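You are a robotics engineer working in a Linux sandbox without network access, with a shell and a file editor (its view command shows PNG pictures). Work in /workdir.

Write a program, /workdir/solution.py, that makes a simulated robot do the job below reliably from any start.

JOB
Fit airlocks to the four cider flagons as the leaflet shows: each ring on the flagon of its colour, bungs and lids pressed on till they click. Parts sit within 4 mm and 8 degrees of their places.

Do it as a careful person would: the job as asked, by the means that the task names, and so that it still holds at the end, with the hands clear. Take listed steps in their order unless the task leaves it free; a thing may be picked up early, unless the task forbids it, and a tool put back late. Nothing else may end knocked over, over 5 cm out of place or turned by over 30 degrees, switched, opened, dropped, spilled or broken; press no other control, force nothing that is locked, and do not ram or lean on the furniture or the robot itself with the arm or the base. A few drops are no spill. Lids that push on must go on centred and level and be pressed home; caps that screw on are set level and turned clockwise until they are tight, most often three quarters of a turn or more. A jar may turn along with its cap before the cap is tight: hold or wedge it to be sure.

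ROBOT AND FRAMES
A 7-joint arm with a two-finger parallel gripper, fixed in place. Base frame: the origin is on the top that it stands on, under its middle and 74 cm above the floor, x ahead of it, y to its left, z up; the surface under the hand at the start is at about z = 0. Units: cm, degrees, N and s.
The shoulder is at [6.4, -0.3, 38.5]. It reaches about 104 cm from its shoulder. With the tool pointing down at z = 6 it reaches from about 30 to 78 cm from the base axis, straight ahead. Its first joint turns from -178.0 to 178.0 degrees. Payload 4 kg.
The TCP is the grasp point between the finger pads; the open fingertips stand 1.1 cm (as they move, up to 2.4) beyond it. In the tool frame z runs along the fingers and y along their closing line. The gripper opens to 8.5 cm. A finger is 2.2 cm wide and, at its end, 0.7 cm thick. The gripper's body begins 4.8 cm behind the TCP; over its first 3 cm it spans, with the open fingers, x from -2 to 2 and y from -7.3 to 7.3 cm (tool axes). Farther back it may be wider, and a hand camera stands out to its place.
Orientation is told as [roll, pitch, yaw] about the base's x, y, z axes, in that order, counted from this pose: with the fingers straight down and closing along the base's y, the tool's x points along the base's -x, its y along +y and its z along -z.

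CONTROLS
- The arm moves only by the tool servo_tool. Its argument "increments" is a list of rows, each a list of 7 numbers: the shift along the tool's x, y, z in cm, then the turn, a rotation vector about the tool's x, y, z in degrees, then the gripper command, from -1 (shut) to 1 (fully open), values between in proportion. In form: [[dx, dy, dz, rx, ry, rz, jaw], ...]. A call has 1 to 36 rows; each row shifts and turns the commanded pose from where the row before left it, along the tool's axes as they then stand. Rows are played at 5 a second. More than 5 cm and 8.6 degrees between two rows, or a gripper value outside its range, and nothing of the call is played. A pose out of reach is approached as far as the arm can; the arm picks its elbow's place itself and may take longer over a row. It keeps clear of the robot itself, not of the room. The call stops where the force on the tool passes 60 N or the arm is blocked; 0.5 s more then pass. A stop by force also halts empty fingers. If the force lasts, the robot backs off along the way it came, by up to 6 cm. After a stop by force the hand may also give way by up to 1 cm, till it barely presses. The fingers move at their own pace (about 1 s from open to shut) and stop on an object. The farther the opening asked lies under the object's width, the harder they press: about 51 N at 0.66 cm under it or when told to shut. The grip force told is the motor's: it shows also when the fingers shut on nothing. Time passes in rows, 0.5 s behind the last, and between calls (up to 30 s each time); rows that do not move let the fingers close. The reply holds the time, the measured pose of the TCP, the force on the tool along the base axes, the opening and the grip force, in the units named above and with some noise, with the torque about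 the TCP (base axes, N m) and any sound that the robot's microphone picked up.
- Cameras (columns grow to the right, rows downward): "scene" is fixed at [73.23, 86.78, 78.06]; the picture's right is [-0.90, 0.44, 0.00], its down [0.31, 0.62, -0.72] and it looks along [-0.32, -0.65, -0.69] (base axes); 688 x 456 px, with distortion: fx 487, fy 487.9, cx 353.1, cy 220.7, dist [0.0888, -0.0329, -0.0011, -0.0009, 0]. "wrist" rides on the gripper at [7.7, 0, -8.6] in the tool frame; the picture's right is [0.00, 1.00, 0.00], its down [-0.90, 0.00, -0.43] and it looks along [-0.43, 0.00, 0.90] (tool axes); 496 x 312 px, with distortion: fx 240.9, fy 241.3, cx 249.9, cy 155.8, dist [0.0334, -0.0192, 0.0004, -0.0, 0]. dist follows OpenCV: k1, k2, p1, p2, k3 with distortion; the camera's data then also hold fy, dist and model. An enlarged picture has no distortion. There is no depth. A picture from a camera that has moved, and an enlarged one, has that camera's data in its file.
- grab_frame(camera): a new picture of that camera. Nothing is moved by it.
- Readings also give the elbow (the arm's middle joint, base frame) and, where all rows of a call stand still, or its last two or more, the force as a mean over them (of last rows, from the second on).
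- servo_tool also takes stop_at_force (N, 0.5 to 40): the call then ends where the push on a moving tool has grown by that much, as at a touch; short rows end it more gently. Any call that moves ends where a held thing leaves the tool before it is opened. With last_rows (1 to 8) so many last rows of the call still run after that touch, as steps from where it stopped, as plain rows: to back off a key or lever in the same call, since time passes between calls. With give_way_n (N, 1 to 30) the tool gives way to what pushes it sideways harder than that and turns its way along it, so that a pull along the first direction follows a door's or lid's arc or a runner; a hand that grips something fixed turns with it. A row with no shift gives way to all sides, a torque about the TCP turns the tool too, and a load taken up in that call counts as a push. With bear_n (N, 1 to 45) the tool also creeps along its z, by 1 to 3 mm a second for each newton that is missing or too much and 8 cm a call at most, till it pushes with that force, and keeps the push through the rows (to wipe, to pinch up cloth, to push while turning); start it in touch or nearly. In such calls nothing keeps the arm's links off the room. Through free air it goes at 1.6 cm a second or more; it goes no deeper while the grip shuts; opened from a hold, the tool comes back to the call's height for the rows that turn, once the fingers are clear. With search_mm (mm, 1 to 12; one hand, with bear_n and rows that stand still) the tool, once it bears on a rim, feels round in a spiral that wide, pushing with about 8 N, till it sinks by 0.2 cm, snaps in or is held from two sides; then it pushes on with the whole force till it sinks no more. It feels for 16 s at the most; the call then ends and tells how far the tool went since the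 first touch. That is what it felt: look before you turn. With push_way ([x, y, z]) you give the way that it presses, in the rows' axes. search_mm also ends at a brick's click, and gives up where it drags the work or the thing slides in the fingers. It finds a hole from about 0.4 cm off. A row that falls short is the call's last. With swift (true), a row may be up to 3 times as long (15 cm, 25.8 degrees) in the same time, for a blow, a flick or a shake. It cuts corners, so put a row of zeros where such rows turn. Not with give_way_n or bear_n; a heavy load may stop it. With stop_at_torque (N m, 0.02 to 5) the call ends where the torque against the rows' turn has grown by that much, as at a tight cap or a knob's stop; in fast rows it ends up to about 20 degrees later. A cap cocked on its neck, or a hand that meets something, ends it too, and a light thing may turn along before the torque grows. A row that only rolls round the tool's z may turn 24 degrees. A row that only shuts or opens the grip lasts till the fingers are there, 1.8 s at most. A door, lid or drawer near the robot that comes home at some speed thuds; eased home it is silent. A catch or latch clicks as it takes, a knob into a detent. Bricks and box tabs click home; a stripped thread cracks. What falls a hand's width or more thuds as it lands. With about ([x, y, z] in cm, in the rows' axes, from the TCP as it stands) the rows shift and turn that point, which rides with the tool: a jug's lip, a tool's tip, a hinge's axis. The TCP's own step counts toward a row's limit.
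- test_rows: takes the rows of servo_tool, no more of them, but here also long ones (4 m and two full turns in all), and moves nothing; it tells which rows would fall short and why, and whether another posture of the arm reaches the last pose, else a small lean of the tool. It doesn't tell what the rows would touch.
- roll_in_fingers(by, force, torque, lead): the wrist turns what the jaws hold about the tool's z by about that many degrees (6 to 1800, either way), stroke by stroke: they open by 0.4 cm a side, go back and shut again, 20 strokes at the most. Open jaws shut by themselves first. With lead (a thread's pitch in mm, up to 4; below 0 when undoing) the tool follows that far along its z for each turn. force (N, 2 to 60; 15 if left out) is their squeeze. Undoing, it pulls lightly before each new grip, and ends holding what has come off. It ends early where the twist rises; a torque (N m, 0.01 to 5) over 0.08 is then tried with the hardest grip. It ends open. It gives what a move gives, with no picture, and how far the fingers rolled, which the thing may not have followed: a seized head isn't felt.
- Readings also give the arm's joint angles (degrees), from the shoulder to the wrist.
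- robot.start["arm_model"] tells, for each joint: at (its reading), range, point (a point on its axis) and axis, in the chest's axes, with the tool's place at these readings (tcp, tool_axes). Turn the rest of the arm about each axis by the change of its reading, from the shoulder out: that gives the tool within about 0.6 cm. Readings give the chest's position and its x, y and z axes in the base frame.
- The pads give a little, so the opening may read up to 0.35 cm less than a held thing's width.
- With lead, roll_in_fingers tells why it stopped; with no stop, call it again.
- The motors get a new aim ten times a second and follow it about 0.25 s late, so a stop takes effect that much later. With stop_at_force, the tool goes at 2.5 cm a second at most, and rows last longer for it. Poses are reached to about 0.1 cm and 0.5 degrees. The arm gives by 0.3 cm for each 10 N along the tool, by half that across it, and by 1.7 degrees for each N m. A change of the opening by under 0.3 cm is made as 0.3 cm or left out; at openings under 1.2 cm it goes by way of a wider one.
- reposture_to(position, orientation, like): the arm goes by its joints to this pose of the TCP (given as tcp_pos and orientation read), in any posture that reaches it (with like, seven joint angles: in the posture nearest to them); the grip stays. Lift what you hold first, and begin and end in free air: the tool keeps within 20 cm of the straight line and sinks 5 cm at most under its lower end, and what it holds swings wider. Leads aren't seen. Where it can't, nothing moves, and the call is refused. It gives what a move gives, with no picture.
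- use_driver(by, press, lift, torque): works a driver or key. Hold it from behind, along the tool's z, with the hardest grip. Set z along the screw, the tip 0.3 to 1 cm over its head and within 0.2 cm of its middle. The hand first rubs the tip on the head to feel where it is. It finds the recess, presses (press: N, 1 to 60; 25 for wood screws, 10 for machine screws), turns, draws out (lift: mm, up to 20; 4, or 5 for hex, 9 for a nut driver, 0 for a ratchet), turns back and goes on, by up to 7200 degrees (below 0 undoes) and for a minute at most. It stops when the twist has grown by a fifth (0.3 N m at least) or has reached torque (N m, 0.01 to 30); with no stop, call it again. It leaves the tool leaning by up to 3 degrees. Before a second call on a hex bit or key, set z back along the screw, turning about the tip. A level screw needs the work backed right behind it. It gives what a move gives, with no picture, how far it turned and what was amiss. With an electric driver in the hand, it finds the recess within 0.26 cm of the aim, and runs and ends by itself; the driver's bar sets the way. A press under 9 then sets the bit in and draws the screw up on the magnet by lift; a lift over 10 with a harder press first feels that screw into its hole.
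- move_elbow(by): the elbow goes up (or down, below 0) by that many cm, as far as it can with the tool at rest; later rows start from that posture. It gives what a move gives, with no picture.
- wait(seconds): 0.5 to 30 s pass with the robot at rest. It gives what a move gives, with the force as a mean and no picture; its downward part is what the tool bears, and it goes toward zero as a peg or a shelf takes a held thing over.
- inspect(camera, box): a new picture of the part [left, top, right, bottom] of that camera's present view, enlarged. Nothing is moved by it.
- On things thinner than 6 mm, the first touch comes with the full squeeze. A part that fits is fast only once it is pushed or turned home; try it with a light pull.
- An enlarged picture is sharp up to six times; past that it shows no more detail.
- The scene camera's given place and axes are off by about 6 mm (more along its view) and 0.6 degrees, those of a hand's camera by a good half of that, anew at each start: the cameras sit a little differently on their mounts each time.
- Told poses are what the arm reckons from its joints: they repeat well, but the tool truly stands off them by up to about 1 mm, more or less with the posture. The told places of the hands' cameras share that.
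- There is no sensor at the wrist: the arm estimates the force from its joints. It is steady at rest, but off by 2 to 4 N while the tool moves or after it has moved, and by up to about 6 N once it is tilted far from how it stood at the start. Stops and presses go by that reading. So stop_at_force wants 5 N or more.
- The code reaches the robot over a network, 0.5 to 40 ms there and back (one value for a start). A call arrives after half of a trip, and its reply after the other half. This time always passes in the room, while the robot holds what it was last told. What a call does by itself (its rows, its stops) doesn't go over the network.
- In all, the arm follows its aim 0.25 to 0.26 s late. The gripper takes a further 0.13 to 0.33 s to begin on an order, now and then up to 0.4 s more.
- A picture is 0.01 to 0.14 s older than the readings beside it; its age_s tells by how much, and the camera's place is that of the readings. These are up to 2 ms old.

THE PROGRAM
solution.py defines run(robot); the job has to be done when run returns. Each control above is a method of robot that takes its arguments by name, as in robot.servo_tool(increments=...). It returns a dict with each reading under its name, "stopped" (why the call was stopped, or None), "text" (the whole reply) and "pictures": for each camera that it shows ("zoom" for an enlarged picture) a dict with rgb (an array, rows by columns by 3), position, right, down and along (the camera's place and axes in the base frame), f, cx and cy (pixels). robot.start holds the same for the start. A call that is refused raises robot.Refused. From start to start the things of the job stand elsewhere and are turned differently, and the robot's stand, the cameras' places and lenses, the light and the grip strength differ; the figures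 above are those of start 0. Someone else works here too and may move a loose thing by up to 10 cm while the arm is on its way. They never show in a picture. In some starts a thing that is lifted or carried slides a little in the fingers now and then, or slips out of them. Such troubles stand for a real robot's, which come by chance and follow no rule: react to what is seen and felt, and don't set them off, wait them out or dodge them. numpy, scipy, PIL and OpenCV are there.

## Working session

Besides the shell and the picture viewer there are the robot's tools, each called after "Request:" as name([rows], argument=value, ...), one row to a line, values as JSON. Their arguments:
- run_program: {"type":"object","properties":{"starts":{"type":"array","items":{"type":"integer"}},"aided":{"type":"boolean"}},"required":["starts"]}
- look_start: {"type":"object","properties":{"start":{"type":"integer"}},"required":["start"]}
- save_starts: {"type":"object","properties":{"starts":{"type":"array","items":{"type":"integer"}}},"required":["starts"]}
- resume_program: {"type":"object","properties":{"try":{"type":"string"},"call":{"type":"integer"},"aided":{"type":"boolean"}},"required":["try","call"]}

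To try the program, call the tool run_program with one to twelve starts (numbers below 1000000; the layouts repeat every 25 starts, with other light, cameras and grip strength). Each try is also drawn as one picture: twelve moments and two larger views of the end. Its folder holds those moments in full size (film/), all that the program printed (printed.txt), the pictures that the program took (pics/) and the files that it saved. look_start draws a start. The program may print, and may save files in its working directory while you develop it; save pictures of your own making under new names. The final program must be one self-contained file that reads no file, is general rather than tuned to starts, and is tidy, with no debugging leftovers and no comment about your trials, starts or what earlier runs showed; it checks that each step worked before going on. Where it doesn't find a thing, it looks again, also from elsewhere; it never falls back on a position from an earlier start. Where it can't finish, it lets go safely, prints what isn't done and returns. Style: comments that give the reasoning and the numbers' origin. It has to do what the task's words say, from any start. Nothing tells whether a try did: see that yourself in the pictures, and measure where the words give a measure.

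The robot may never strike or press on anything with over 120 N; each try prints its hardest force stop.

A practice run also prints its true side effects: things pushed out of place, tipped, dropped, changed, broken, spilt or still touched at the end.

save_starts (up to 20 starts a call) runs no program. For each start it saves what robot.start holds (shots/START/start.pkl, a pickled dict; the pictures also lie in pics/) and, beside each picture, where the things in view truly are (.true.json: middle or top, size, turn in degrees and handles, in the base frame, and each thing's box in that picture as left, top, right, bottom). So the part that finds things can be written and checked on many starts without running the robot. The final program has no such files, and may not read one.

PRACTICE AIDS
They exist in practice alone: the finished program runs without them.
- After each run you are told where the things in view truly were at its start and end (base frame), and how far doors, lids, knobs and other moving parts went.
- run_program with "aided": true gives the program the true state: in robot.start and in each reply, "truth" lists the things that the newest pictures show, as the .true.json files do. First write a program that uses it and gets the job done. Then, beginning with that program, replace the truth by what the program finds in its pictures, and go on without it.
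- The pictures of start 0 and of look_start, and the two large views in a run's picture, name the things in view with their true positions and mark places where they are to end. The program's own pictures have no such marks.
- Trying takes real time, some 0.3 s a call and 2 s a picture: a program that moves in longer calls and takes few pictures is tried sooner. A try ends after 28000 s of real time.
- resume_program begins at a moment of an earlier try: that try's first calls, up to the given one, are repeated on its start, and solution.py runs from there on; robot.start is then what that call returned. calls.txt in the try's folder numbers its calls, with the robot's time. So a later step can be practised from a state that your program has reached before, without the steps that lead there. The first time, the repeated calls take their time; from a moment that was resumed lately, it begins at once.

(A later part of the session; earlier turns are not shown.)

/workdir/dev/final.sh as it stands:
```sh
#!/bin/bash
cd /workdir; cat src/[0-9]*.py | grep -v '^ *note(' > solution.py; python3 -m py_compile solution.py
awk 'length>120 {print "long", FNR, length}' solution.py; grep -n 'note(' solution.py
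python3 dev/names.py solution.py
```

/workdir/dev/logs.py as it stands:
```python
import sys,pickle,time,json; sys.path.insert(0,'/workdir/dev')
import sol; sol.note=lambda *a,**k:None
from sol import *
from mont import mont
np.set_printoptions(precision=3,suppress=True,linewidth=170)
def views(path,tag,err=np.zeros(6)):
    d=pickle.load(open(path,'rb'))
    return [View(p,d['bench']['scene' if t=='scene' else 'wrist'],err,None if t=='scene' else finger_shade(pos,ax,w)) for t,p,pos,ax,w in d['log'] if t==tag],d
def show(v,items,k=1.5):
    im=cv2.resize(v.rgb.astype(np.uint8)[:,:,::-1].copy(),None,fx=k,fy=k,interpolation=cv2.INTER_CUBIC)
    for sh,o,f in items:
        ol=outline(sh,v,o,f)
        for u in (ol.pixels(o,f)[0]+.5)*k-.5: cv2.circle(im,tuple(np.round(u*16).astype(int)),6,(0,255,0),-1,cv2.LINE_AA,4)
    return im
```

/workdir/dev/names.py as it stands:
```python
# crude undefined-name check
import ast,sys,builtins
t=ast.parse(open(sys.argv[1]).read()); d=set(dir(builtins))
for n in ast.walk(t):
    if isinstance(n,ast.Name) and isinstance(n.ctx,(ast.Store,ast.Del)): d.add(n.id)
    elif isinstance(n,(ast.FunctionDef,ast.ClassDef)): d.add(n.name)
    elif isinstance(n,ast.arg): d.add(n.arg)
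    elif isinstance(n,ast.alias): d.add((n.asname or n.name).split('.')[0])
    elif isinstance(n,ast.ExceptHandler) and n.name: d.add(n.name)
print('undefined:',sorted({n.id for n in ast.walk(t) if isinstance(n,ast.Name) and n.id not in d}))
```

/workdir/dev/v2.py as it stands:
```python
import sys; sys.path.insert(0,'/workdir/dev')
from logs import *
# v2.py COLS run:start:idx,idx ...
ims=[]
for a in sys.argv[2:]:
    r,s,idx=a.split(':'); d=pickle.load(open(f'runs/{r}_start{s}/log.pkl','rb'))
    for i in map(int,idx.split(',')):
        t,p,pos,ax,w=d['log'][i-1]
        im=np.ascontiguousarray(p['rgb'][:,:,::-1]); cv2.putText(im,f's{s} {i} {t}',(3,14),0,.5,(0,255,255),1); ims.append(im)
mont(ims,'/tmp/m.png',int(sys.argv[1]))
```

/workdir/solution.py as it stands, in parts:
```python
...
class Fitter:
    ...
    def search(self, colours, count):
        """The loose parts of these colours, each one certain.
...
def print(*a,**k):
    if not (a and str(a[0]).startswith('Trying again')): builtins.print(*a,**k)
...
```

```bash
cd /workdir && python3 dev/v2.py 4 025:130:125,126,127,128 && sed -n 146,153p runs/025_start130/dev.txt | cut -c1-200; sed -n 167,200p runs/025_start130/dev.txt | cut -c1-160
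```

```text
[1043|122] target 4 -1.5 [-0.14  0.04  0.05] 0.69
[1046|123] held lid [ 0.04 -0.05 -0.29] 3.47 0.77 4.05
[1052|123] down stop [-0.05  0.02  0.45] [-0.1  0.3  3.3] 4.05 4
[1056|124] target 4 -1.5 [0.02 0.   0.03] 0.7
[1060|125] held lid [ 0.08  0.03 -0.19] 15.2 0.83 4.05
[1066|125] down stop [0.01 0.02 0.39] [-0.6  2.5  2.3] 4.08 4
[1070|126] target 4 -1.5 [-0.1   0.07  0.06] 0.75
[1073|127] held lid [-0.07 -0.01 -0.09] 12.79 0.79 4.08
[1189|140] plan lid [40.54 31.13  0.66] 179.8 0.95 inf
[1189|140] plan lid [ 35.69 -35.96   0.65] 0.0 0.91 1.74
[1213|142] hover lid [ 35.78 -35.87  -0.  ] [-0.11 -0.01 -0.  ] [0. 0. 1.] 0.88 1.55 0.0
[1224|142] grip None [ 0.  0. -1.] [0.01 0.02 0.03] 4.05 21.3 [0.8 2.2 0.2]
[1234|143] target 4 -1.5 [-0.    0.01  0.02] 0.94
[1238|144] held lid [ 0.11  0.03 -0.09] 0.18 0.91 4.05
[1242|144] down stop [0.02 0.02 0.02] [-0.9  1.7  1.8] 4.05 4
[1246|145] fitted lid [-0.   -0.02  0.07] [ 0. -0.  1.] 0.78
[1259|145] press 0 [ 0.01 -0.07 -0.15] 20.3 1 top 19.47 None
[1264|146] fitted lid [ 0.01 -0.06 -0.06] [0. 0. 1.] 0.82
[1264|146] plan lid [40.54 31.13  0.66] 179.8 0.95 inf
[1264|146] plan lid [49.28 -8.77  0.65] 0.0 0.91 0.81
[1270|148] hover lid [49.37 -8.86 -0.  ] [-0.01 -0.11 -0.  ] [ 0. -0.  1.] 0.87 1.62 0.0
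[1280|148] grip None [ 0.  0. -1.] [-0.01  0.03  0.  ] 4.05 21.5 [1.3 1.3 1.3]
[1287|149] target 4 -1.5 [ 0.14 -0.07  0.02] 0.92
[1290|150] held lid [-0.01  0.04 -0.08] 0.12 0.92 4.05
[1294|150] down stop [0.05 0.05 0.02] [-0.1  1.2  0.7] 4.05 5
[1298|151] fitted lid [ 0.   -0.03  0.05] [ 0. -0.  1.] 0.8
[1313|151] press 0 [ 0.04  0.05 -0.1 ] 26.0 1 top 19.5 None
[1317|152] fitted lid [ 0.04 -0.06 -0.08] [ 0. -0.  1.] 0.84
[1317|152] plan lid [40.54 31.13  0.66] 179.8 0.95 inf
[1317|152] plan lid [ 37.82 -26.51   0.65] 0.0 0.85 1.87
[1325|154] hover lid [ 37.91 -26.51  -0.  ] [-0.02 -0.15 -0.  ] [-0. -0.  1.] 0.89 1.76 0.0
[1336|154] grip None [ 0.  0. -1.] [-0.07 -0.06  0.07] 4.08 21.4 [0.4 0.5 0.3]
[1347|155] target 4 -1.5 [ 0.12 -0.08  0.02] 0.92
[1350|156] held lid [0.08 0.   0.34] 0.58 0.91 4.05
[1356|156] down stop [0.   0.01 0.49] [1.3 1.8 0.3] 4.05 6
[1359|157] target 4 -1.5 [0.01 0.02 0.01] 0.94
[1362|158] held lid [0.01 0.02 0.  ] 0.1 0.92 4.05
[1366|158] down None [ 0.05 -0.01 -0.02] [-2.   0.3  4.5] 4.05 6
[1371|159] fitted lid [ 0.04 -0.07  0.11] [ 0. -0.  1.] 0.85
[1385|159] press 0 [ 0.07 -0.01 -0.16] 19.6 1 top 19.49 None
[1389|160] fitted lid [ 0.03 -0.06 -0.06] [-0. -0.  1.] 0.84
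[1389|160] plan lid [40.54 31.13  0.66] 179.8 0.95 inf
```

View /tmp/m.png

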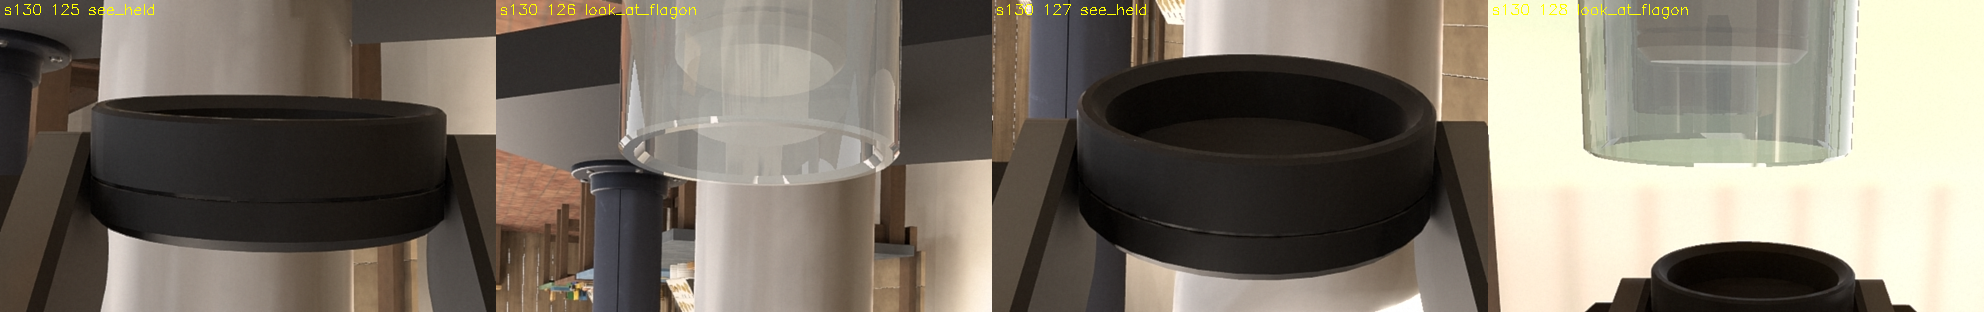

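```bash
cd /workdir && cp -r src dev/src_025 && cat src/3_vision.py
```

```text
# ---------------------------------------------------------------------------------------------------------
# Pictures: colours and edges
# ---------------------------------------------------------------------------------------------------------

def ramp(value, zero, one):
    """A soft threshold: 0 up to the one bound, and 1 from the other on."""
    return np.clip((value - zero) / (one - zero), 0, 1)


def sample(image, pixels):
    """The image at these (fractional) pixels; 0 outside it."""
    flat = np.ascontiguousarray(pixels.reshape(-1, 2), np.float32)
    padded = np.concatenate([flat, np.zeros((-len(flat) % 1024 + 1024, 2), np.float32)]).reshape(-1, 1024, 2)
    values = cv2.remap(image, padded, None, cv2.INTER_LINEAR).reshape((-1,) + image.shape[2:])
    return values[:len(flat)].reshape(pixels.shape[:-1] + image.shape[2:])


def bench_colour(rgb):
    """The colour of the bench: the commonest weak tint in the middle of a picture that shows mostly bench."""
    height, width = rgb.shape[:2]
    pixels = rgb[height // 8:, width // 6:-width // 6].reshape(-1, 3) + 4.0
    pixels = pixels[(pixels.min(1) > 50) & (pixels.max(1) < 250)]
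    tint = np.log(pixels[:, [0, 2]] / pixels[:, [1]])
    counts, reds, blues = np.histogram2d(*tint.T, bins=70, range=[[-0.3, 0.4], [-0.5, 0.2]])
    i, j = np.unravel_index(ndimage.gaussian_filter(counts, 1.5).argmax(), counts.shape)
    return np.median(pixels[np.hypot(tint[:, 0] - reds[i] - 0.005, tint[:, 1] - blues[j] - 0.005) < 0.04], 0)


def balance(rgb, bench):
    """The picture divided by the colour that the bench has round each place, which evens out light and shade.

    bench is that colour roughly; the pixels that are taken for bench are chosen more strictly each round.
    """
    image = cv2.GaussianBlur(rgb, (0, 0), 0.7) + 4
    small = cv2.resize(image, None, fx=0.25, fy=0.25, interpolation=cv2.INTER_AREA)
    local = usual = np.float32(bench)
    for tolerance in (0.1, 0.06, 0.045):
        red, green, blue = cv2.split(np.log(small / local))
        taken = np.float32((np.hypot(red - green, blue - green) < tolerance) & (np.abs(green) < 8 * tolerance))
        if taken.mean() > 0.1:
            usual = np.median(small[taken > 0], 0)
        local = ((cv2.GaussianBlur(small * taken[..., None], (0, 0), 6) + 0.02 * usual)
                 / (cv2.GaussianBlur(taken, (0, 0), 6)[..., None] + 0.02))
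    return image / cv2.resize(local, image.shape[1::-1])


# Hue, its tolerance, and the least saturation, in balanced pictures; glare pales a colour down to that.
HUES = {"red": (1, 6, 0.25), "orange": (15, 5, 0.33), "glaze": (19, 7, 0.28), "wood": (33, 6, 0.25),
        "yellow": (52, 11, 0.3), "green": (133, 25, 0.2), "blue": (223, 12, 0.36)}


class View:
    """A picture with its camera. error is the camera's true shift (cm) and turn (degrees) in its own axes."""

    def __init__(self, picture, bench, error=np.zeros(6), hand=None):
        self.picture, self.bench = picture, bench
        self.hand = hand  # the fingers as obstacles to the sight, if the camera rides on the hand
        self.rgb = np.asarray(picture["rgb"], np.float32)
        self.size = np.array(self.rgb.shape[1::-1])
        self.focal = np.array([picture["f"], picture.get("fy", picture["f"])], float)
        self.middle = np.array([picture["cx"], picture["cy"]], float)
        self.dist = np.array(picture.get("dist", np.zeros(5)), float)
        self.told_axes = Rotation.from_matrix([picture[k] for k in ("right", "down", "along")]).as_matrix()
        self.correct(error)
        self.cache = {}

    def correct(self, error):
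        """Puts the camera where it truly is."""
        self.eye = np.array(self.picture["position"], float) + error[:3] @ self.told_axes
        self.axes = rotation(error[3:6]) @ self.told_axes

    def project(self, points):
        """The pixels of points, by OpenCV's lens model."""
        v = (points - self.eye) @ self.axes.T
        xy = np.clip(v[..., :2] / np.maximum(v[..., 2:], 1e-3), -3, 3)
        k1, k2, p1, p2 = self.dist[:4]
        r2 = np.minimum((xy ** 2).sum(-1, keepdims=True), 2.0)  # past the picture's corners the formula folds back
        xy = xy * (1 + k1 * r2 + k2 * r2 ** 2 + 2 * (xy @ [p2, p1])[..., None]) + r2 * [p2, p1]
        return xy * self.focal + self.middle

    def rays(self, pixels):
        """The directions in which these pixels look."""
        matrix = np.array([[self.focal[0], 0, self.middle[0]], [0, self.focal[1], self.middle[1]], [0, 0, 1]])
        xy = cv2.undistortPoints(np.array(pixels, float).reshape(-1, 1, 2), matrix, self.dist).reshape(-1, 2)
        return unit(np.c_[xy, np.ones(len(xy))] @ self.axes)

    def on_level(self, pixels, z):
        """The points at a height that these pixels show."""
        rays = self.rays(pixels)
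        return self.eye + rays * (z - self.eye[2]) / np.minimum(rays[:, 2:], -1e-3)

    def scale(self, point):
        """Pixels to the cm at a point."""
        return self.focal[0] / max((point - self.eye) @ self.axes[2], 1.0)

    def frames(self, pixels, margin=3):
        """Which pixels lie in the picture."""
        return ((pixels > margin) & (pixels < self.size - 1 - margin)).all(-1)

    def colour(self, name):
        """For each pixel, from 0 to 1, how well it shows the named colour."""
        if "balanced" not in self.cache:
            self.cache["balanced"] = balance(self.rgb, self.bench)
        if name not in self.cache:
            red, green, blue = cv2.split(self.cache["balanced"])
            hue, saturation, _ = cv2.split(cv2.cvtColor(self.cache["balanced"], cv2.COLOR_RGB2HSV))
            if name in HUES:
                middle, tolerance, least = HUES[name]
                off = np.abs((hue - middle + 180) % 360 - 180)
                share = ramp(off, 1.7 * tolerance, tolerance) * ramp(saturation, least - 0.08, least + 0.08)
            else:
                # The bench is a warm grey, so clear, white and black plastic are all 10 to 30% bluer than it.
                share = ramp(np.log(blue / red), 0.04, 0.12) * ramp(saturation, 0.45, 0.35)
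                if name == "white":
                    share *= np.maximum(ramp(green, 1.15, 1.35), ramp(self.rgb.min(-1), 225, 245))
                elif name == "dark":
                    black = ramp(green, 0.45, 0.3) * ramp(saturation, 0.45, 0.35)
                    share = np.maximum(share * ramp(green, 1.2, 0.95), black)
                elif name == "clear":
                    share *= ramp(green, 0.55, 0.75)
            self.cache[name] = np.float32(share)
        return self.cache[name]

    def slopes(self, blur):
        """The gradients' products xx, xy and yy over the channels, on a root scale that evens out light and shade."""
        if blur not in self.cache:
            image = cv2.GaussianBlur(np.sqrt(self.rgb + 8), (0, 0), blur)
            gx, gy = (cv2.Sobel(image, -1, *order, scale=blur / 8) for order in ((1, 0), (0, 1)))
            self.cache[blur] = cv2.merge([(a * b).sum(-1) for a, b in ((gx, gx), (gx, gy), (gy, gy))])
        return self.cache[blur]

    def edge(self, pixels, normals, blur):
        """How strong an edge runs square to the normals at these pixels, from 0 to 1."""
        xx, xy, yy = np.moveaxis(sample(self.slopes(blur), pixels), -1, 0)
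        nx, ny = np.moveaxis(np.float32(normals), -1, 0)
        square = np.abs(xx * nx ** 2 + xy * (2 * nx * ny) + yy * ny ** 2)
        strength = np.maximum(np.sqrt(square) - np.sqrt(np.abs(xx + yy - square)), 0)
        return strength / (strength + 0.25)  # 0.25: a step of about 15 grey levels, well over the grain

    def shifted(self, points, shifts):
        """The points' pixels for each of many small shifts of them all."""
        pixels = self.project(points + 0.1 * np.eye(4, 3)[:, None])
        return pixels[3] + np.tensordot(10 * shifts, pixels[:3] - pixels[3], 1)


@dataclass
class Outline:
    """Points on a shape's visible edges with the edges' directions, in a frame whose z is the shape's axis."""
    view: View
    points: np.ndarray
    tangents: np.ndarray

    def pixels(self, origin, frame):
        """The points' pixels and the edges' normals there."""
        places = origin + self.points @ frame.T
        pixels = self.view.project(places)
        return pixels, unit(self.view.project(places + 0.02 * self.tangents @ frame.T) - pixels)[:, ::-1] * [1, -1]

    def score(self, origin, frame, shifts, blur):
        """The mean strength of the edges, for each of the shifts."""
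        pixels = self.view.shifted(origin + self.points @ frame.T, shifts)
        return self.view.edge(pixels, self.pixels(origin, frame)[1], blur).sum(-1) / max(len(self.points), 1)

    def snap(self, origin, frame, reach):
        """The best edge within reach (pixels) of each point: its pixel, its normal and its weight."""
        pixels, normals = self.pixels(origin, frame)
        steps = np.arange(-reach, reach + 0.01, 0.25)
        strength = self.view.edge(pixels[:, None] + steps[:, None] * normals[:, None], normals[:, None], 1.0)
        peaks = np.zeros_like(strength)
        inner = strength[:, 1:-1]
        peaks[:, 1:-1] = inner * (inner >= strength[:, :-2]) * (inner >= strength[:, 2:])
        best = (peaks * (1 - 0.5 * (steps / reach) ** 2)).argmax(1)
        weight = ramp(peaks[np.arange(len(best)), best], 0.1, 0.4)
        return pixels + steps[best][:, None] * normals, normals, weight


def hidden(view, points, others=None):
    """Which points lie outside a picture, or behind the fingers or the other things."""
    lost = ~view.frames(view.project(points))
    if view.hand is not None:
        lost |= view.hand(view.eye, points)
    return lost if others is None else lost | others.hide(view.eye, points)


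def outline(shape, view, origin, frame, others=None):
    """The edges of a shape that a view shows: its rims, and the two flanks of each of its walls."""
    eye = (view.eye - origin) @ frame
    points, tangents = [], []
    for radius, z in shape.rims:
        a = np.linspace(0, 2 * np.pi, int(24 + 24 * radius), endpoint=False)
        points.append(np.c_[radius * np.cos(a), radius * np.sin(a), np.full(len(a), z)])
        tangents.append(np.c_[-np.sin(a), np.cos(a), 0 * a])
    for radius, low, high in shape.walls:
        if np.hypot(*eye[:2]) > 1.5 * radius:
            z = np.arange(low + 0.15, high - 0.1, 0.2)
            for a in np.arctan2(eye[1], eye[0]) + np.array([-1, 1]) * np.arccos(radius / np.hypot(*eye[:2])):
                points.append(np.c_[np.full((len(z), 2), radius) * [np.cos(a), np.sin(a)], z])
                tangents.append(np.tile(UP, (len(z), 1)))
    points, tangents = np.vstack(points), np.vstack(tangents)
    seen = ~hidden(view, origin + points @ frame.T, others)
    rays = points[:, None] + unit(eye - points)[:, None] * np.geomspace(0.1, 6, 36)[:, None]
    r, z = np.hypot(rays[..., 0], rays[..., 1]), rays[..., 2]
    for inner, outer, low, high in shape.opaque:
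        seen &= ~((r > inner + 0.02) & (r < outer - 0.02) & (z > low + 0.02) & (z < high - 0.02)).any(1)
    return Outline(view, points[seen], tangents[seen])


def fit_edges(outlines, place, start, spread, reaches=(4, 2.5, 1.5)):
    """Fits numbers to the pictures' edges, and tells the share of each outline that was found.

    place(numbers) gives (origin, frame) for each outline, and may correct the views on its way. spread tells how
    far each number is expected to lie from its start.
    """
    start, spread = np.array(start, float), np.array(spread, float)
    numbers = start
    for reach in reaches:
        snaps = [o.snap(*pose, reach) for o, pose in zip(outlines, place(numbers))]

        def misses(x):
            return [((o.view.project(origin + o.points @ frame.T) - pixels) * normals).sum(1)
                    for o, (origin, frame), (pixels, normals, _) in zip(outlines, place(x), snaps)]

        def residuals(x):
            # Cauchy's loss: a point that snapped to some other edge hardly pulls.
            miss = np.concatenate(misses(x))
            pull = np.sign(miss) * np.sqrt(np.log1p((2.5 * miss / reach) ** 2)) * np.concatenate([s[2] for s in snaps])
            return np.r_[pull, (x - start) / spread]

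        numbers = least_squares(residuals, numbers, x_scale=spread, max_nfev=12).x
    return numbers, [float((weight * (np.abs(miss) < reaches[-1] / 1.5)).sum() / max(len(miss), 20))
                     for miss, (_, _, weight) in zip(misses(numbers), snaps)]


def finger_shade(pos, axes, opening):
    """A test for what the fingers hide from the hand's camera."""
    tip, y = fingertip(opening), opening / 2
    boxes = [((-1.2, y - 0.05, tip - 4), (1.2, y + 1.4, tip + 0.1)),  # a finger,
             ((-2.1, y + 0.2, -9), (2.1, y + 3.6, tip - 3.2)),  # its links,
             ((-2.1, 0, -9), (2.1, y + 1, -4.8))]  # and half of the palm

    def shade(eye, points):
        eye, points = (eye - pos) @ axes, (points - pos) @ axes
        shaded = np.zeros(points.shape[:-1], bool)
        for (low, high), side in product(boxes, (1, -1)):
            a, b = points * [1, side, 1], eye * [1, side, 1]
            t = (np.array([low, high]).reshape((2,) + (1,) * (a.ndim - 1) + (3,)) - a) / (b - a + 1e-9)
            shaded |= np.maximum(t.min(0).max(-1), 0) < np.minimum(t.max(0).min(-1), 1)
        return shaded

    return shade


SIGHT = turn("y", -15) @ UP  # in the tool frame, the middle of that part of the picture which the fingers leave free


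class Eyes:
    """Takes pictures, and knows how the hand's camera truly sits."""

    def __init__(self, robot, arm):
        self.robot, self.arm = robot, arm
        self.error = np.zeros(6)
        self.first = robot.start["pictures"]["wrist"]
        self.bench = {name: bench_colour(picture["rgb"]) for name, picture in robot.start["pictures"].items()}
        told = View(self.first, None)
        self.mount = (told.eye - arm.pos) @ arm.axes  # the camera's place and axes in the tool frame
        self.mount_axes = told.axes @ arm.axes

    def wrap(self, picture):
        """The view for a picture that the hand's camera has just taken."""
        return View(picture, self.bench["wrist"], self.error, finger_shade(self.arm.pos, self.arm.axes, self.arm.width))

    def imagine(self, pos, axes, opening):
        """The camera as it would stand with the tool at a pose."""
        then = dict(zip(("right", "down", "along"), self.mount_axes @ axes.T), position=pos + axes @ self.mount)
        return View({**self.first, **then}, None, self.error, finger_shade(pos, axes, opening))

    def scene(self):
        """A new picture of the fixed camera."""
        return View(self.robot.grab_frame(camera="scene")["pictures"]["scene"], self.bench["scene"])

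    def wide(self):
        """A new picture of all that the hand's camera sees."""
        return self.wrap(self.robot.grab_frame(camera="wrist")["pictures"]["wrist"])

    def close(self, points, margin):
        """An enlarged picture of these points, with a margin (cm) round them."""
        points = np.reshape(points, (-1, 3))
        view = self.imagine(self.arm.pos, self.arm.axes, self.arm.width)
        pixels, extra = view.project(points), margin * view.scale(points.mean(0))
        half = np.maximum((np.ptp(pixels, axis=0) / 2 + extra), view.size / 12)  # no gain past six times
        half = np.minimum(view.size / 2, view.size * (half / view.size).max())
        middle = np.clip((pixels.min(0) + pixels.max(0)) / 2, half, view.size - half)
        box = [int(round(v)) for v in (*(middle - half), *(middle + half))]
        return self.wrap(self.robot.inspect(camera="wrist", box=box)["pictures"]["zoom"])

    def go_and_face(self, target, distance, bench, lean=0, bearing=None):
        """Takes the camera to a pose that shows the target, clear of the fingers, from that distance.

        The sight should lean by about `lean` from straight down and, if given, the hand should have about that
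        yaw; where the reach or the room doesn't allow it, the nearest pose that they do allow is taken.
        """
        obstacles, solid = bench.airspace(), bench.fixtures()
        yaw, tilt, far = grid(np.arange(0, 360, 15.0), np.arange(-65, 46, 10.0), distance * np.array([1, 1.2, 1.45]))
        axes = tool_axes(yaw, tilt)
        pos = target - (axes @ (self.mount + far[:, None] * SIGHT)[..., None])[..., 0]
        q = posture(pos, axes)
        cost = (np.abs(np.abs(tilt + 15) - lean) + 60 * (far / distance - 1) + 0.1 * np.abs(tilt)
                + 0.3 * np.maximum(15 - np.abs(q[:, 5]), 0))
        if bearing is None:
            cost += 0.04 * np.abs(q - posture(self.arm.pos, self.arm.axes)).sum(1)
        else:
            cost += 0.3 * np.abs((yaw - bearing + 180) % 360 - 180)
        usable = np.flatnonzero(reachable(q) & (pos[:, 2] > 9))
        usable = usable[obstacles.clearance(pos[usable], axes[usable], self.arm.opening, self.arm.load) > 3]
        usable = [i for i in sorted(usable, key=lambda i: cost[i])[:120]
                  if not solid.hide(pos[i] + axes[i] @ self.mount, target[None] + 1.5 * UP)[0]]
        if usable:
            i = next((i for i in usable[:20] if self.arm.route(pos[i], axes[i], obstacles)), usable[0])
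            with suppress(Trouble):
                self.arm.travel(pos[i], axes[i], obstacles)
                return True
        return False


def best_shift(shape, view, origin, frame, reach, others=None, weight=None, ways=np.eye(3)[:2]):
    """Where within reach of origin, along two ways, a shape's edges fit a view best, and their score there.

    The search is coarse first and then fine; weight(origin, shifts) may favour some places.
    """
    pixel, edges = 1 / view.scale(origin), outline(shape, view, origin, frame, others)
    if len(edges.points) < 20:
        return origin, 0.0
    for blur in (3.0, 1.2) if reach > 14 * pixel else (1.2,):
        steps = np.arange(-reach, reach + 1e-6, max(0.8 * blur * pixel, reach / 30))
        shifts = np.column_stack(grid(steps, steps)) @ ways
        scores = edges.score(origin, frame, shifts, blur) * (1 if weight is None else weight(origin, shifts))
        origin, reach = origin + shifts[scores.argmax()], 5 * pixel
    return origin, float(scores.max())
```

View /workdir/runs/025_start125/film.png

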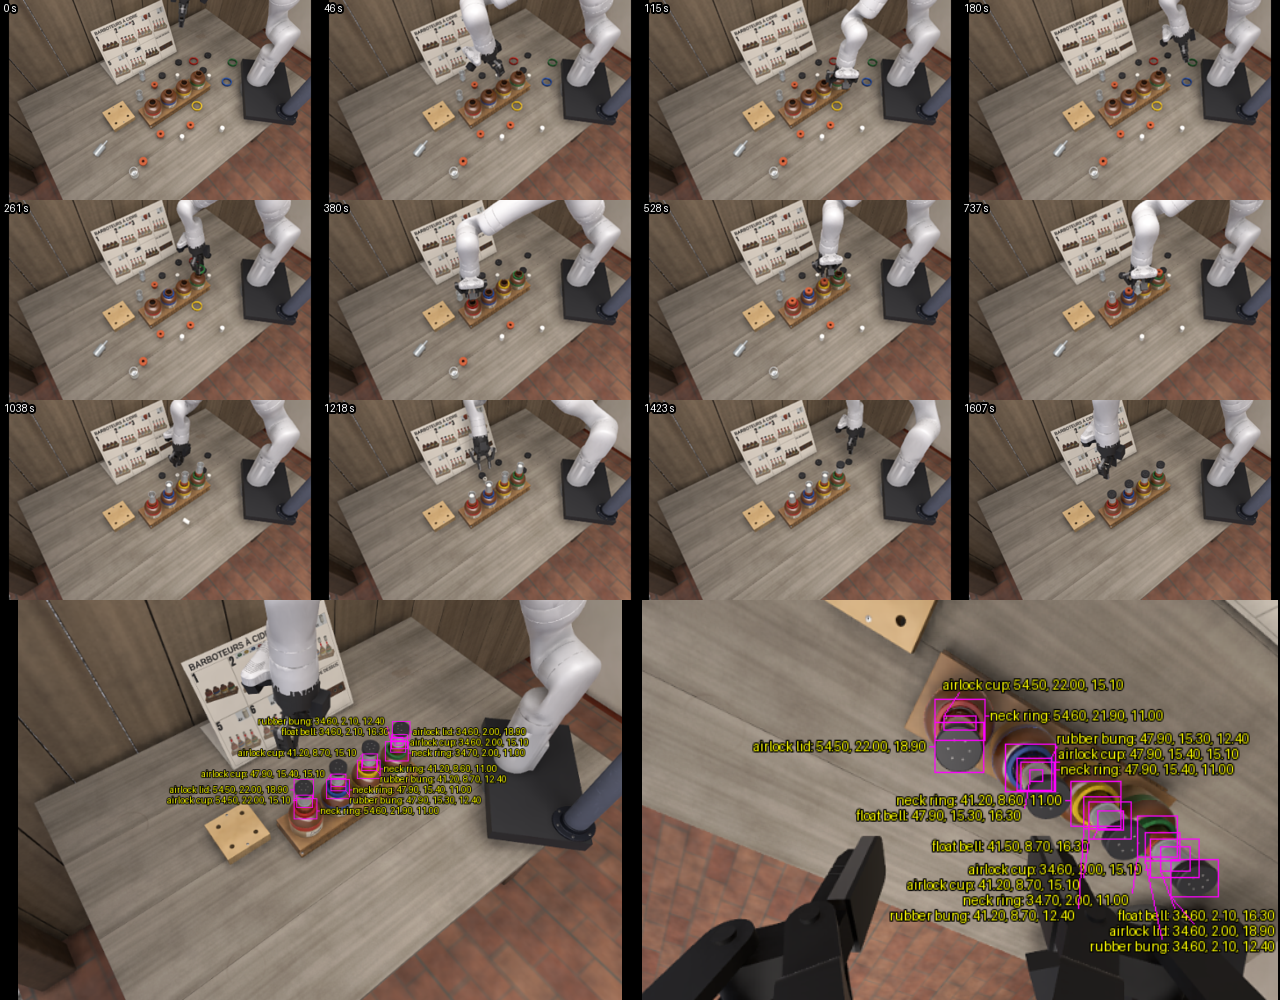

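```bash
cd /workdir && python3 - <<'EOF'
import re,glob,numpy as np
for k in ('bell','cup','lid','bung','ring'):
    a=[]
    for f in glob.glob('runs/02[05]_start*/dev.txt')+glob.glob('runs/013_start*/dev.txt'):
        for l in open(f):
            m=re.search(r'fitted (?:\w+ )?'+k+r' \[(.*?)\] \[(.*?)\] ([\d\.]+)',l)
            if m and float(m.group(3))>.68:
                o=np.array(m.group(1).split(),float); ax=np.array(m.group(2).split(),float); a.append([np.hypot(*o[:2]),o[2],np.degrees(np.hypot(*ax[:2]))])
    a=np.array(a); print(k,len(a),np.percentile(a,[50,90,100],axis=0).round(2).T.tolist())
EOF
dev/final.sh; wc solution.py; grep -n "note\b\|pickle\|open(" solution.py | head; python3 -m pyflakes solution.py 2>&1 | head; ls runs/025_start125
```

```text
bell 98 [[0.1, 0.23, 0.31], [0.01, 0.07, 2.06], [0.57, 1.65, 22.47]]
cup 96 [[0.04, 0.09, 0.34], [0.05, 0.12, 0.23], [0.0, 0.57, 0.81]]
lid 228 [[0.05, 0.19, 0.47], [0.02, 0.34, 0.44], [0.0, 16.66, 20.82]]
bung 199 [[0.04, 0.08, 0.43], [0.12, 0.23, 1.22], [0.57, 0.81, 29.05]]
ring 98 [[0.06, 0.13, 0.16], [0.05, 0.12, 1.22], [0.0, 0.81, 21.53]]
undefined: []
  2015  14502 111518 solution.py
python3.13: No module named pyflakes
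calls.txt
dev.txt
film
film.png
log.pkl
pics
printed.txt
solution.py
```

Request:
run_program(starts=[13,14,15,16,17,18])

```text
start 13: the program ran to its end; ended at 1240 s after 543 calls; force stops 0; side effects: none; picture: runs/026_start13/film.png
truly, at the start (base frame, cm): neck ring middle [27.0, 12.1, 0.6], turned -33.0 degrees; airlock cup middle [60.3, 14.9, 3.9], turned -147.0 degrees; float bell middle [56.7, 9.1, 1.7], turned -138.0 degrees; neck ring middle [25.3, -22.8, 0.6], turned -168.0 degrees; airlock cup middle [34.3, 15.5, 3.9], turned -125.0 degrees; float bell middle [62.8, 3.5, 1.7], turned -62.0 degrees; neck ring middle [53.5, -7.1, 0.6], turned 23.0 degrees; airlock cup middle [45.2, -2.6, 3.9], turned 90.0 degrees; float bell middle [51.2, 37.8, 1.7], turned -49.0 degrees; neck ring middle [17.6, -13.4, 0.6], turned 65.0 degrees; airlock cup middle [55.6, 43.6, 3.9], turned -125.0 degrees; float bell middle [33.7, 23.2, 1.7], turned -113.0 degrees; rubber bung middle [79.6, 13.6, 1.5], turned -66.0 degrees; airlock lid middle [27.7, -32.3, 0.7], turned 69.0 degrees; rubber bung middle [60.6, 35.1, 1.5], turned -30.0 degrees; airlock lid middle [18.6, 2.4, 0.7], turned 146.0 degrees
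truly, at the end (base frame, cm): neck ring middle [51.0, 18.5, 11.0], turned 18.0 degrees; airlock cup middle [51.0, 18.5, 15.1], turned -155.0 degrees; float bell middle [51.1, 18.6, 16.3], turned -96.0 degrees; neck ring middle [44.4, 11.8, 11.0], turned -85.0 degrees; airlock cup middle [44.3, 11.8, 15.1], turned -114.0 degrees; float bell middle [44.3, 11.8, 16.3], turned -69.0 degrees; neck ring middle [37.6, 5.2, 11.0], turned -7.0 degrees; airlock cup middle [31.0, -1.5, 15.1], turned 105.0 degrees; float bell middle [37.7, 5.1, 16.3], turned -66.0 degrees; neck ring middle [31.0, -1.5, 11.0], turned 103.0 degrees; airlock cup middle [37.7, 5.2, 15.1], turned -148.0 degrees; float bell middle [31.0, -1.4, 16.3], turned -173.0 degrees; rubber bung middle [51.0, 18.5, 12.4], turned -8.0 degrees; airlock lid middle [51.0, 18.5, 18.9], turned -128.0 degrees; rubber bung middle [37.7, 5.2, 12.4], turned -41.0 degrees; airlock lid middle [31.0, -1.5, 18.9], turned 71.0 degrees

start 14: the program ran to its end; ended at 1431 s after 596 calls; force stops 0; side effects: none; picture: runs/026_start14/film.png
truly, at the start (base frame, cm): neck ring middle [3.0, -25.2, 0.6], turned 2.0 degrees; airlock cup middle [74.6, -21.1, 3.9], turned 1.0 degrees; float bell middle [55.2, -4.4, 1.7], turned -62.0 degrees; neck ring middle [-5.5, -40.6, 0.6], turned 66.0 degrees; airlock cup middle [40.9, -9.3, 3.9], turned -23.0 degrees; float bell middle [31.0, -43.1, 1.7], turned 150.0 degrees; neck ring middle [8.6, -34.6, 0.6], turned -115.0 degrees; airlock cup middle [49.8, -30.3, 3.9], turned -165.0 degrees; float bell middle [53.0, -15.8, 1.7], turned -145.0 degrees; neck ring middle [-6.5, -32.2, 0.6], turned -176.0 degrees; airlock cup middle [28.0, -36.7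, 3.9], turned 3.0 degrees; float bell middle [17.2, -12.0, 1.7], turned -62.0 degrees; rubber bung middle [69.9, -6.2, 1.5], turned 165.0 degrees; airlock lid middle [38.6, -35.5, 0.7], turned -156.0 degrees; rubber bung middle [28.8, -1.7, 1.5], turned -155.0 degrees; airlock lid middle [3.8, -47.6, 0.7], turned 155.0 degrees
truly, at the end (base frame, cm): neck ring middle [44.1, -22.9, 11.0], turned 84.0 degrees; airlock cup middle [44.1, -23.0, 15.1], turned -6.0 degrees; float bell middle [25.3, -23.1, 16.3], turned -97.0 degrees; neck ring middle [34.7, -23.0, 11.0], turned 140.0 degrees; airlock cup middle [15.9, -23.0, 15.1], turned -75.0 degrees; float bell middle [34.8, -23.1, 16.3], turned -171.0 degrees; neck ring middle [25.4, -23.1, 11.0], turned -48.0 degrees; airlock cup middle [34.7, -23.0, 15.1], turned -157.0 degrees; float bell middle [44.2, -23.0, 16.3], turned -161.0 degrees; neck ring middle [15.9, -22.9, 11.0], turned -93.0 degrees; airlock cup middle [25.3, -23.0, 15.1], turned 25.0 degrees; float bell middle [15.9, -23.0, 16.3], turned -71.0 degrees; rubber bung middle [25.3, -23.0, 12.4], turned 129.0 degrees; airlock lid middle [34.7, -23.0, 18.9], turned -156.0 degrees; rubber bung middle [15.9, -23.0, 12.4], turned 177.0 degrees; airlock lid middle [25.3, -23.0, 18.9], turned -153.0 degrees
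Trying again: the part has left the fingers.
Trying again: the bung doesn't go on.

start 15: the program ran to its end; ended at 1414 s after 598 calls; force stops 0; side effects: none; picture: runs/026_start15/film.png
truly, at the start (base frame, cm): neck ring middle [24.1, -34.7, 0.6], turned 111.0 degrees; airlock cup middle [68.0, -45.1, 1.9], turned -3.0 degrees; float bell middle [43.5, -4.8, 1.7], turned 104.0 degrees; neck ring middle [16.4, -7.0, 0.6], turned 73.0 degrees; airlock cup middle [51.4, -30.5, 3.9], turned -5.0 degrees; float bell middle [61.4, 2.7, 1.7], turned -178.0 degrees; neck ring middle [35.9, -9.3, 0.6], turned 77.0 degrees; airlock cup middle [83.2, -12.0, 3.9], turned -102.0 degrees; float bell middle [46.0, -33.2, 1.7], turned 34.0 degrees; neck ring middle [-7.0, -25.7, 0.6], turned 86.0 degrees; airlock cup middle [80.9, -20.8, 3.9], turned 146.0 degrees; float bell middle [36.2, -36.8, 1.7], turned -46.0 degrees; rubber bung middle [49.5, 4.8, 1.5], turned -10.0 degrees; airlock lid middle [10.2, -31.8, 0.7], turned 135.0 degrees; rubber bung middle [61.8, -14.5, 1.5], turned 115.0 degrees; airlock lid middle [3.6, -16.8, 0.7], turned -149.0 degrees
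truly, at the end (base frame, cm): neck ring middle [54.1, -23.0, 11.0], turned 140.0 degrees; airlock cup middle [54.1, -23.0, 15.1], turned -55.0 degrees; float bell middle [26.1, -23.0, 16.3], turned 101.0 degrees; neck ring middle [44.8, -23.0, 11.0], turned 88.0 degrees; airlock cup middle [44.7, -23.0, 15.1], turned 63.0 degrees; float bell middle [54.2, -23.0, 16.3], turned 78.0 degrees; neck ring middle [35.3, -23.0, 11.0], turned 115.0 degrees; airlock cup middle [25.9, -23.0, 15.1], turned -158.0 degrees; float bell middle [44.8, -23.0, 16.3], turned 23.0 degrees; neck ring middle [26.0, -22.8, 11.0], turned -176.0 degrees; airlock cup middle [35.3, -23.0, 15.1], turned 19.0 degrees; float bell middle [35.5, -22.9, 16.3], turned -78.0 degrees; rubber bung middle [44.7, -23.0, 12.4], turned -43.0 degrees; airlock lid middle [25.9, -23.0, 18.9], turned -155.0 degrees; rubber bung middle [25.9, -23.0, 12.4], turned 84.0 degrees; airlock lid middle [54.1, -23.0, 18.9], turned 166.0 degrees
Trying again: the part has left the fingers.
Trying again: the cup isn't where it was seen before.
Trying again: the fingers didn't get the bell.
Trying again: the part has left the fingers.

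start 16: the program ran to its end; ended at 1149 s after 508 calls; force stops 0; side effects: none; picture: runs/026_start16/film.png
truly, at the start (base frame, cm): airlock cup middle [47.3, -32.3, 3.9], turned 121.0 degrees; float bell middle [22.8, -7.6, 1.7], turned 20.0 degrees; neck ring middle [29.3, -34.4, 0.6], turned 166.0 degrees; airlock cup middle [54.9, -34.9, 3.9], turned 85.0 degrees; float bell middle [33.0, -1.0, 1.7], turned -1.0 degrees; neck ring middle [14.4, -10.3, 0.6], turned -142.0 degrees; airlock cup middle [55.9, -28.5, 3.9], turned 12.0 degrees; float bell middle [45.9, -2.2, 1.7], turned 1.0 degrees; neck ring middle [6.4, -45.6, 0.6], turned 16.0 degrees; airlock cup middle [47.5, 4.8, 3.9], turned -67.0 degrees; float bell middle [50.2, -8.4, 1.7], turned -135.0 degrees; rubber bung middle [69.3, -4.5, 1.5], turned 108.0 degrees; airlock lid middle [21.5, -36.5, 0.7], turned -57.0 degrees; rubber bung middle [73.4, -37.8, 1.5], turned -32.0 degrees; airlock lid middle [7.8, -30.6, 0.7], turned -179.0 degrees; rubber bung middle [82.2, -14.1, 1.5], turned 4.0 degrees
truly, at the end (base frame, cm): neck ring middle [54.1, -18.0, 11.0], turned 103.0 degrees; airlock cup middle [25.9, -18.0, 15.1], turned 130.0 degrees; float bell middle [25.9, -17.9, 16.3], turned -21.0 degrees; neck ring middle [44.7, -18.0, 11.0], turned -157.0 degrees; airlock cup middle [44.7, -18.0, 15.1], turned 100.0 degrees; float bell middle [35.5, -18.1, 16.3], turned -11.0 degrees; neck ring middle [35.3, -18.0, 11.0], turned -163.0 degrees; airlock cup middle [54.1, -18.0, 15.1], turned -3.0 degrees; float bell middle [44.8, -18.0, 16.3], turned -40.0 degrees; neck ring middle [25.9, -18.0, 11.0], turned 83.0 degrees; airlock cup middle [35.3, -18.0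, 15.1], turned -99.0 degrees; float bell middle [54.0, -18.1, 16.3], turned -105.0 degrees; rubber bung middle [44.7, -18.0, 12.4], turned 93.0 degrees; airlock lid middle [35.3, -18.0, 18.9], turned -35.0 degrees; rubber bung middle [54.1, -18.0, 12.4], turned -114.0 degrees; airlock lid middle [25.9, -18.0, 18.9], turned -119.0 degrees

start 17: the program ran to its end; ended at 1202 s after 567 calls; force stops 0; side effects: none; picture: runs/026_start17/film.png
truly, at the start (base frame, cm): neck ring middle [49.3, 19.3, 0.6], turned 93.0 degrees; airlock cup middle [24.0, 57.2, 3.9], turned 18.0 degrees; float bell middle [52.8, 37.7, 1.7], turned 108.0 degrees; neck ring middle [59.9, 37.1, 0.6], turned 133.0 degrees; airlock cup middle [49.7, 44.8, 3.9], turned 101.0 degrees; float bell middle [53.0, 12.7, 1.7], turned -50.0 degrees; neck ring middle [69.1, 8.7, 0.6], turned -46.0 degrees; airlock cup middle [24.4, 16.1, 3.9], turned -177.0 degrees; float bell middle [46.0, 0.9, 1.7], turned -90.0 degrees; neck ring middle [64.0, 16.7, 0.6], turned -90.0 degrees; airlock cup middle [38.4, 47.6, 3.9], turned 152.0 degrees; float bell middle [46.1, 51.3, 1.7], turned -108.0 degrees; rubber bung middle [11.1, 46.7, 1.5], turned 172.0 degrees; airlock lid middle [83.8, 52.2, 0.7], turned 125.0 degrees; rubber bung middle [47.3, 12.8, 1.5], turned 71.0 degrees; airlock lid middle [82.2, 26.1, 0.7], turned 49.0 degrees
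truly, at the end (base frame, cm): neck ring middle [41.0, 28.0, 11.0], turned 161.0 degrees; airlock cup middle [40.9, 28.0, 15.1], turned -14.0 degrees; float bell middle [40.9, 28.0, 16.3], turned 112.0 degrees; neck ring middle [50.5, 27.9, 11.0], turned 170.0 degrees; airlock cup middle [59.7, 28.0, 15.1], turned 102.0 degrees; float bell middle [59.9, 28.0, 16.3], turned -37.0 degrees; neck ring middle [59.8, 28.0, 11.0], turned 14.0 degrees; airlock cup middle [50.3, 28.0, 15.1], turned -109.0 degrees; float bell middle [69.1, 27.9, 16.3], turned -56.0 degrees; neck ring middle [69.2, 28.0, 11.0], turned -52.0 degrees; airlock cup middle [69.1, 28.0, 15.1], turned 122.0 degrees; float bell middle [50.3, 28.1, 16.3], turned -136.0 degrees; rubber bung middle [59.7, 28.0, 12.4], turned 119.0 degrees; airlock lid middle [69.1, 28.0, 18.9], turned -168.0 degrees; rubber bung middle [69.1, 28.0, 12.4], turned 78.0 degrees; airlock lid middle [50.3, 28.0, 18.9], turned 132.0 degrees
Trying again: the fingers met something by the lid.

start 18: the program ran to its end; ended at 1327 s after 585 calls; force stops 0; side effects: none; picture: runs/026_start18/film.png
truly, at the start (base frame, cm): neck ring middle [34.9, 15.1, 0.6], turned -179.0 degrees; airlock cup middle [64.8, 2.4, 3.9], turned -106.0 degrees; float bell middle [57.1, 24.1, 1.7], turned 33.0 degrees; neck ring middle [34.1, -18.7, 0.6], turned 153.0 degrees; airlock cup middle [83.4, 14.4, 3.9], turned 128.0 degrees; float bell middle [69.8, -1.3, 1.7], turned -21.0 degrees; neck ring middle [27.7, 9.5, 0.6], turned -112.0 degrees; airlock cup middle [59.2, -10.0, 3.9], turned 64.0 degrees; float bell middle [29.2, 19.5, 1.7], turned 114.0 degrees; neck ring middle [15.6, -21.1, 0.6],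 turned -93.0 degrees; airlock cup middle [76.2, 30.4, 3.9], turned 33.0 degrees; float bell middle [42.1, -23.7, 1.7], turned -141.0 degrees; rubber bung middle [48.0, 24.3, 1.5], turned 19.0 degrees; airlock lid middle [41.5, -15.8, 0.7], turned 134.0 degrees; rubber bung middle [71.4, 4.6, 1.5], turned 44.0 degrees; airlock lid middle [39.4, -29.6, 0.7], turned 82.0 degrees
truly, at the end (base frame, cm): neck ring middle [54.6, 15.0, 11.0], turned 143.0 degrees; airlock cup middle [54.5, 14.9, 15.1], turned -105.0 degrees; float bell middle [47.8, 8.3, 16.3], turned -20.0 degrees; neck ring middle [47.9, 8.3, 11.0], turned -172.0 degrees; airlock cup middle [47.9, 8.3, 15.1], turned 121.0 degrees; float bell middle [54.6, 15.0, 16.3], turned -10.0 degrees; neck ring middle [41.3, 1.6, 11.0], turned -157.0 degrees; airlock cup middle [41.2, 1.6, 15.1], turned 64.0 degrees; float bell middle [41.2, 1.7, 16.3], turned 63.0 degrees; neck ring middle [34.6, -5.1, 11.0], turned -48.0 degrees; airlock cup middle [34.6, -5.0, 15.1], turned -131.0 degrees; float bell middle [34.8, -5.1, 16.3], turned -100.0 degrees; rubber bung middle [54.5, 14.9, 12.4], turned 26.0 degrees; airlock lid middle [34.6, -5.0, 18.9], turned 164.0 degrees; rubber bung middle [34.6, -5.0, 12.4], turned 11.0 degrees; airlock lid middle [47.9, 8.3, 18.9], turned 127.0 degrees
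Trying again: the fingers didn't get the blue ring.
Trying again: the part has left the fingers.
Trying again: the part has left the fingers.
Trying again: the part has left the fingers.
```

```bash
cd /workdir; cmp solution.py runs/026_start13/solution.py && echo same; ls runs/026_start13/film; ls runs/026_start13/pics | tail -4; python3 -c "
from PIL import Image; import glob
for f in sorted(glob.glob('runs/026_start13/film/*'))[-3:]: print(f, Image.open(f).size if f.endswith('png') or f.endswith('jpg') else '')"
```

```text
same
00_0s.png
01_34s.png
02_82s.png
03_133s.png
04_195s.png
05_283s.png
06_395s.png
07_554s.png
08_781s.png
09_914s.png
10_1073s.png
11_1240s.png
580_zoom.json
580_zoom.png
595_zoom.json
595_zoom.png
runs/026_start13/film/09_914s.png (640, 400)
runs/026_start13/film/10_1073s.png (640, 400)
runs/026_start13/film/11_1240s.png (640, 400)
```

```bash
cd /workdir && cat > dev/ends.py <<'EOF'
import sys,glob
from PIL import Image,ImageDraw
run=sys.argv[1]; S=sys.argv[2:]; tiles=[]
for s in S:
    im=Image.open(f'runs/{run}_start{s}/film.png').convert('RGB'); w,h=im.size
    a=Image.open(sorted(glob.glob(f'runs/{run}_start{s}/film/*'))[-1]).convert('RGB')
    ImageDraw.Draw(a).text((5,5),'start '+s,fill='yellow'); tiles.append(a)
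W,H=tiles[0].size; m=Image.new('RGB',(3*W,H*((len(tiles)+2)//3)))
for i,t in enumerate(tiles): m.paste(t,(i%3*W,i//3*H))
m.save('/tmp/m.png')
EOF
python3 dev/ends.py 026 13 14 15 16 17 18
```

```text
(no output)
```

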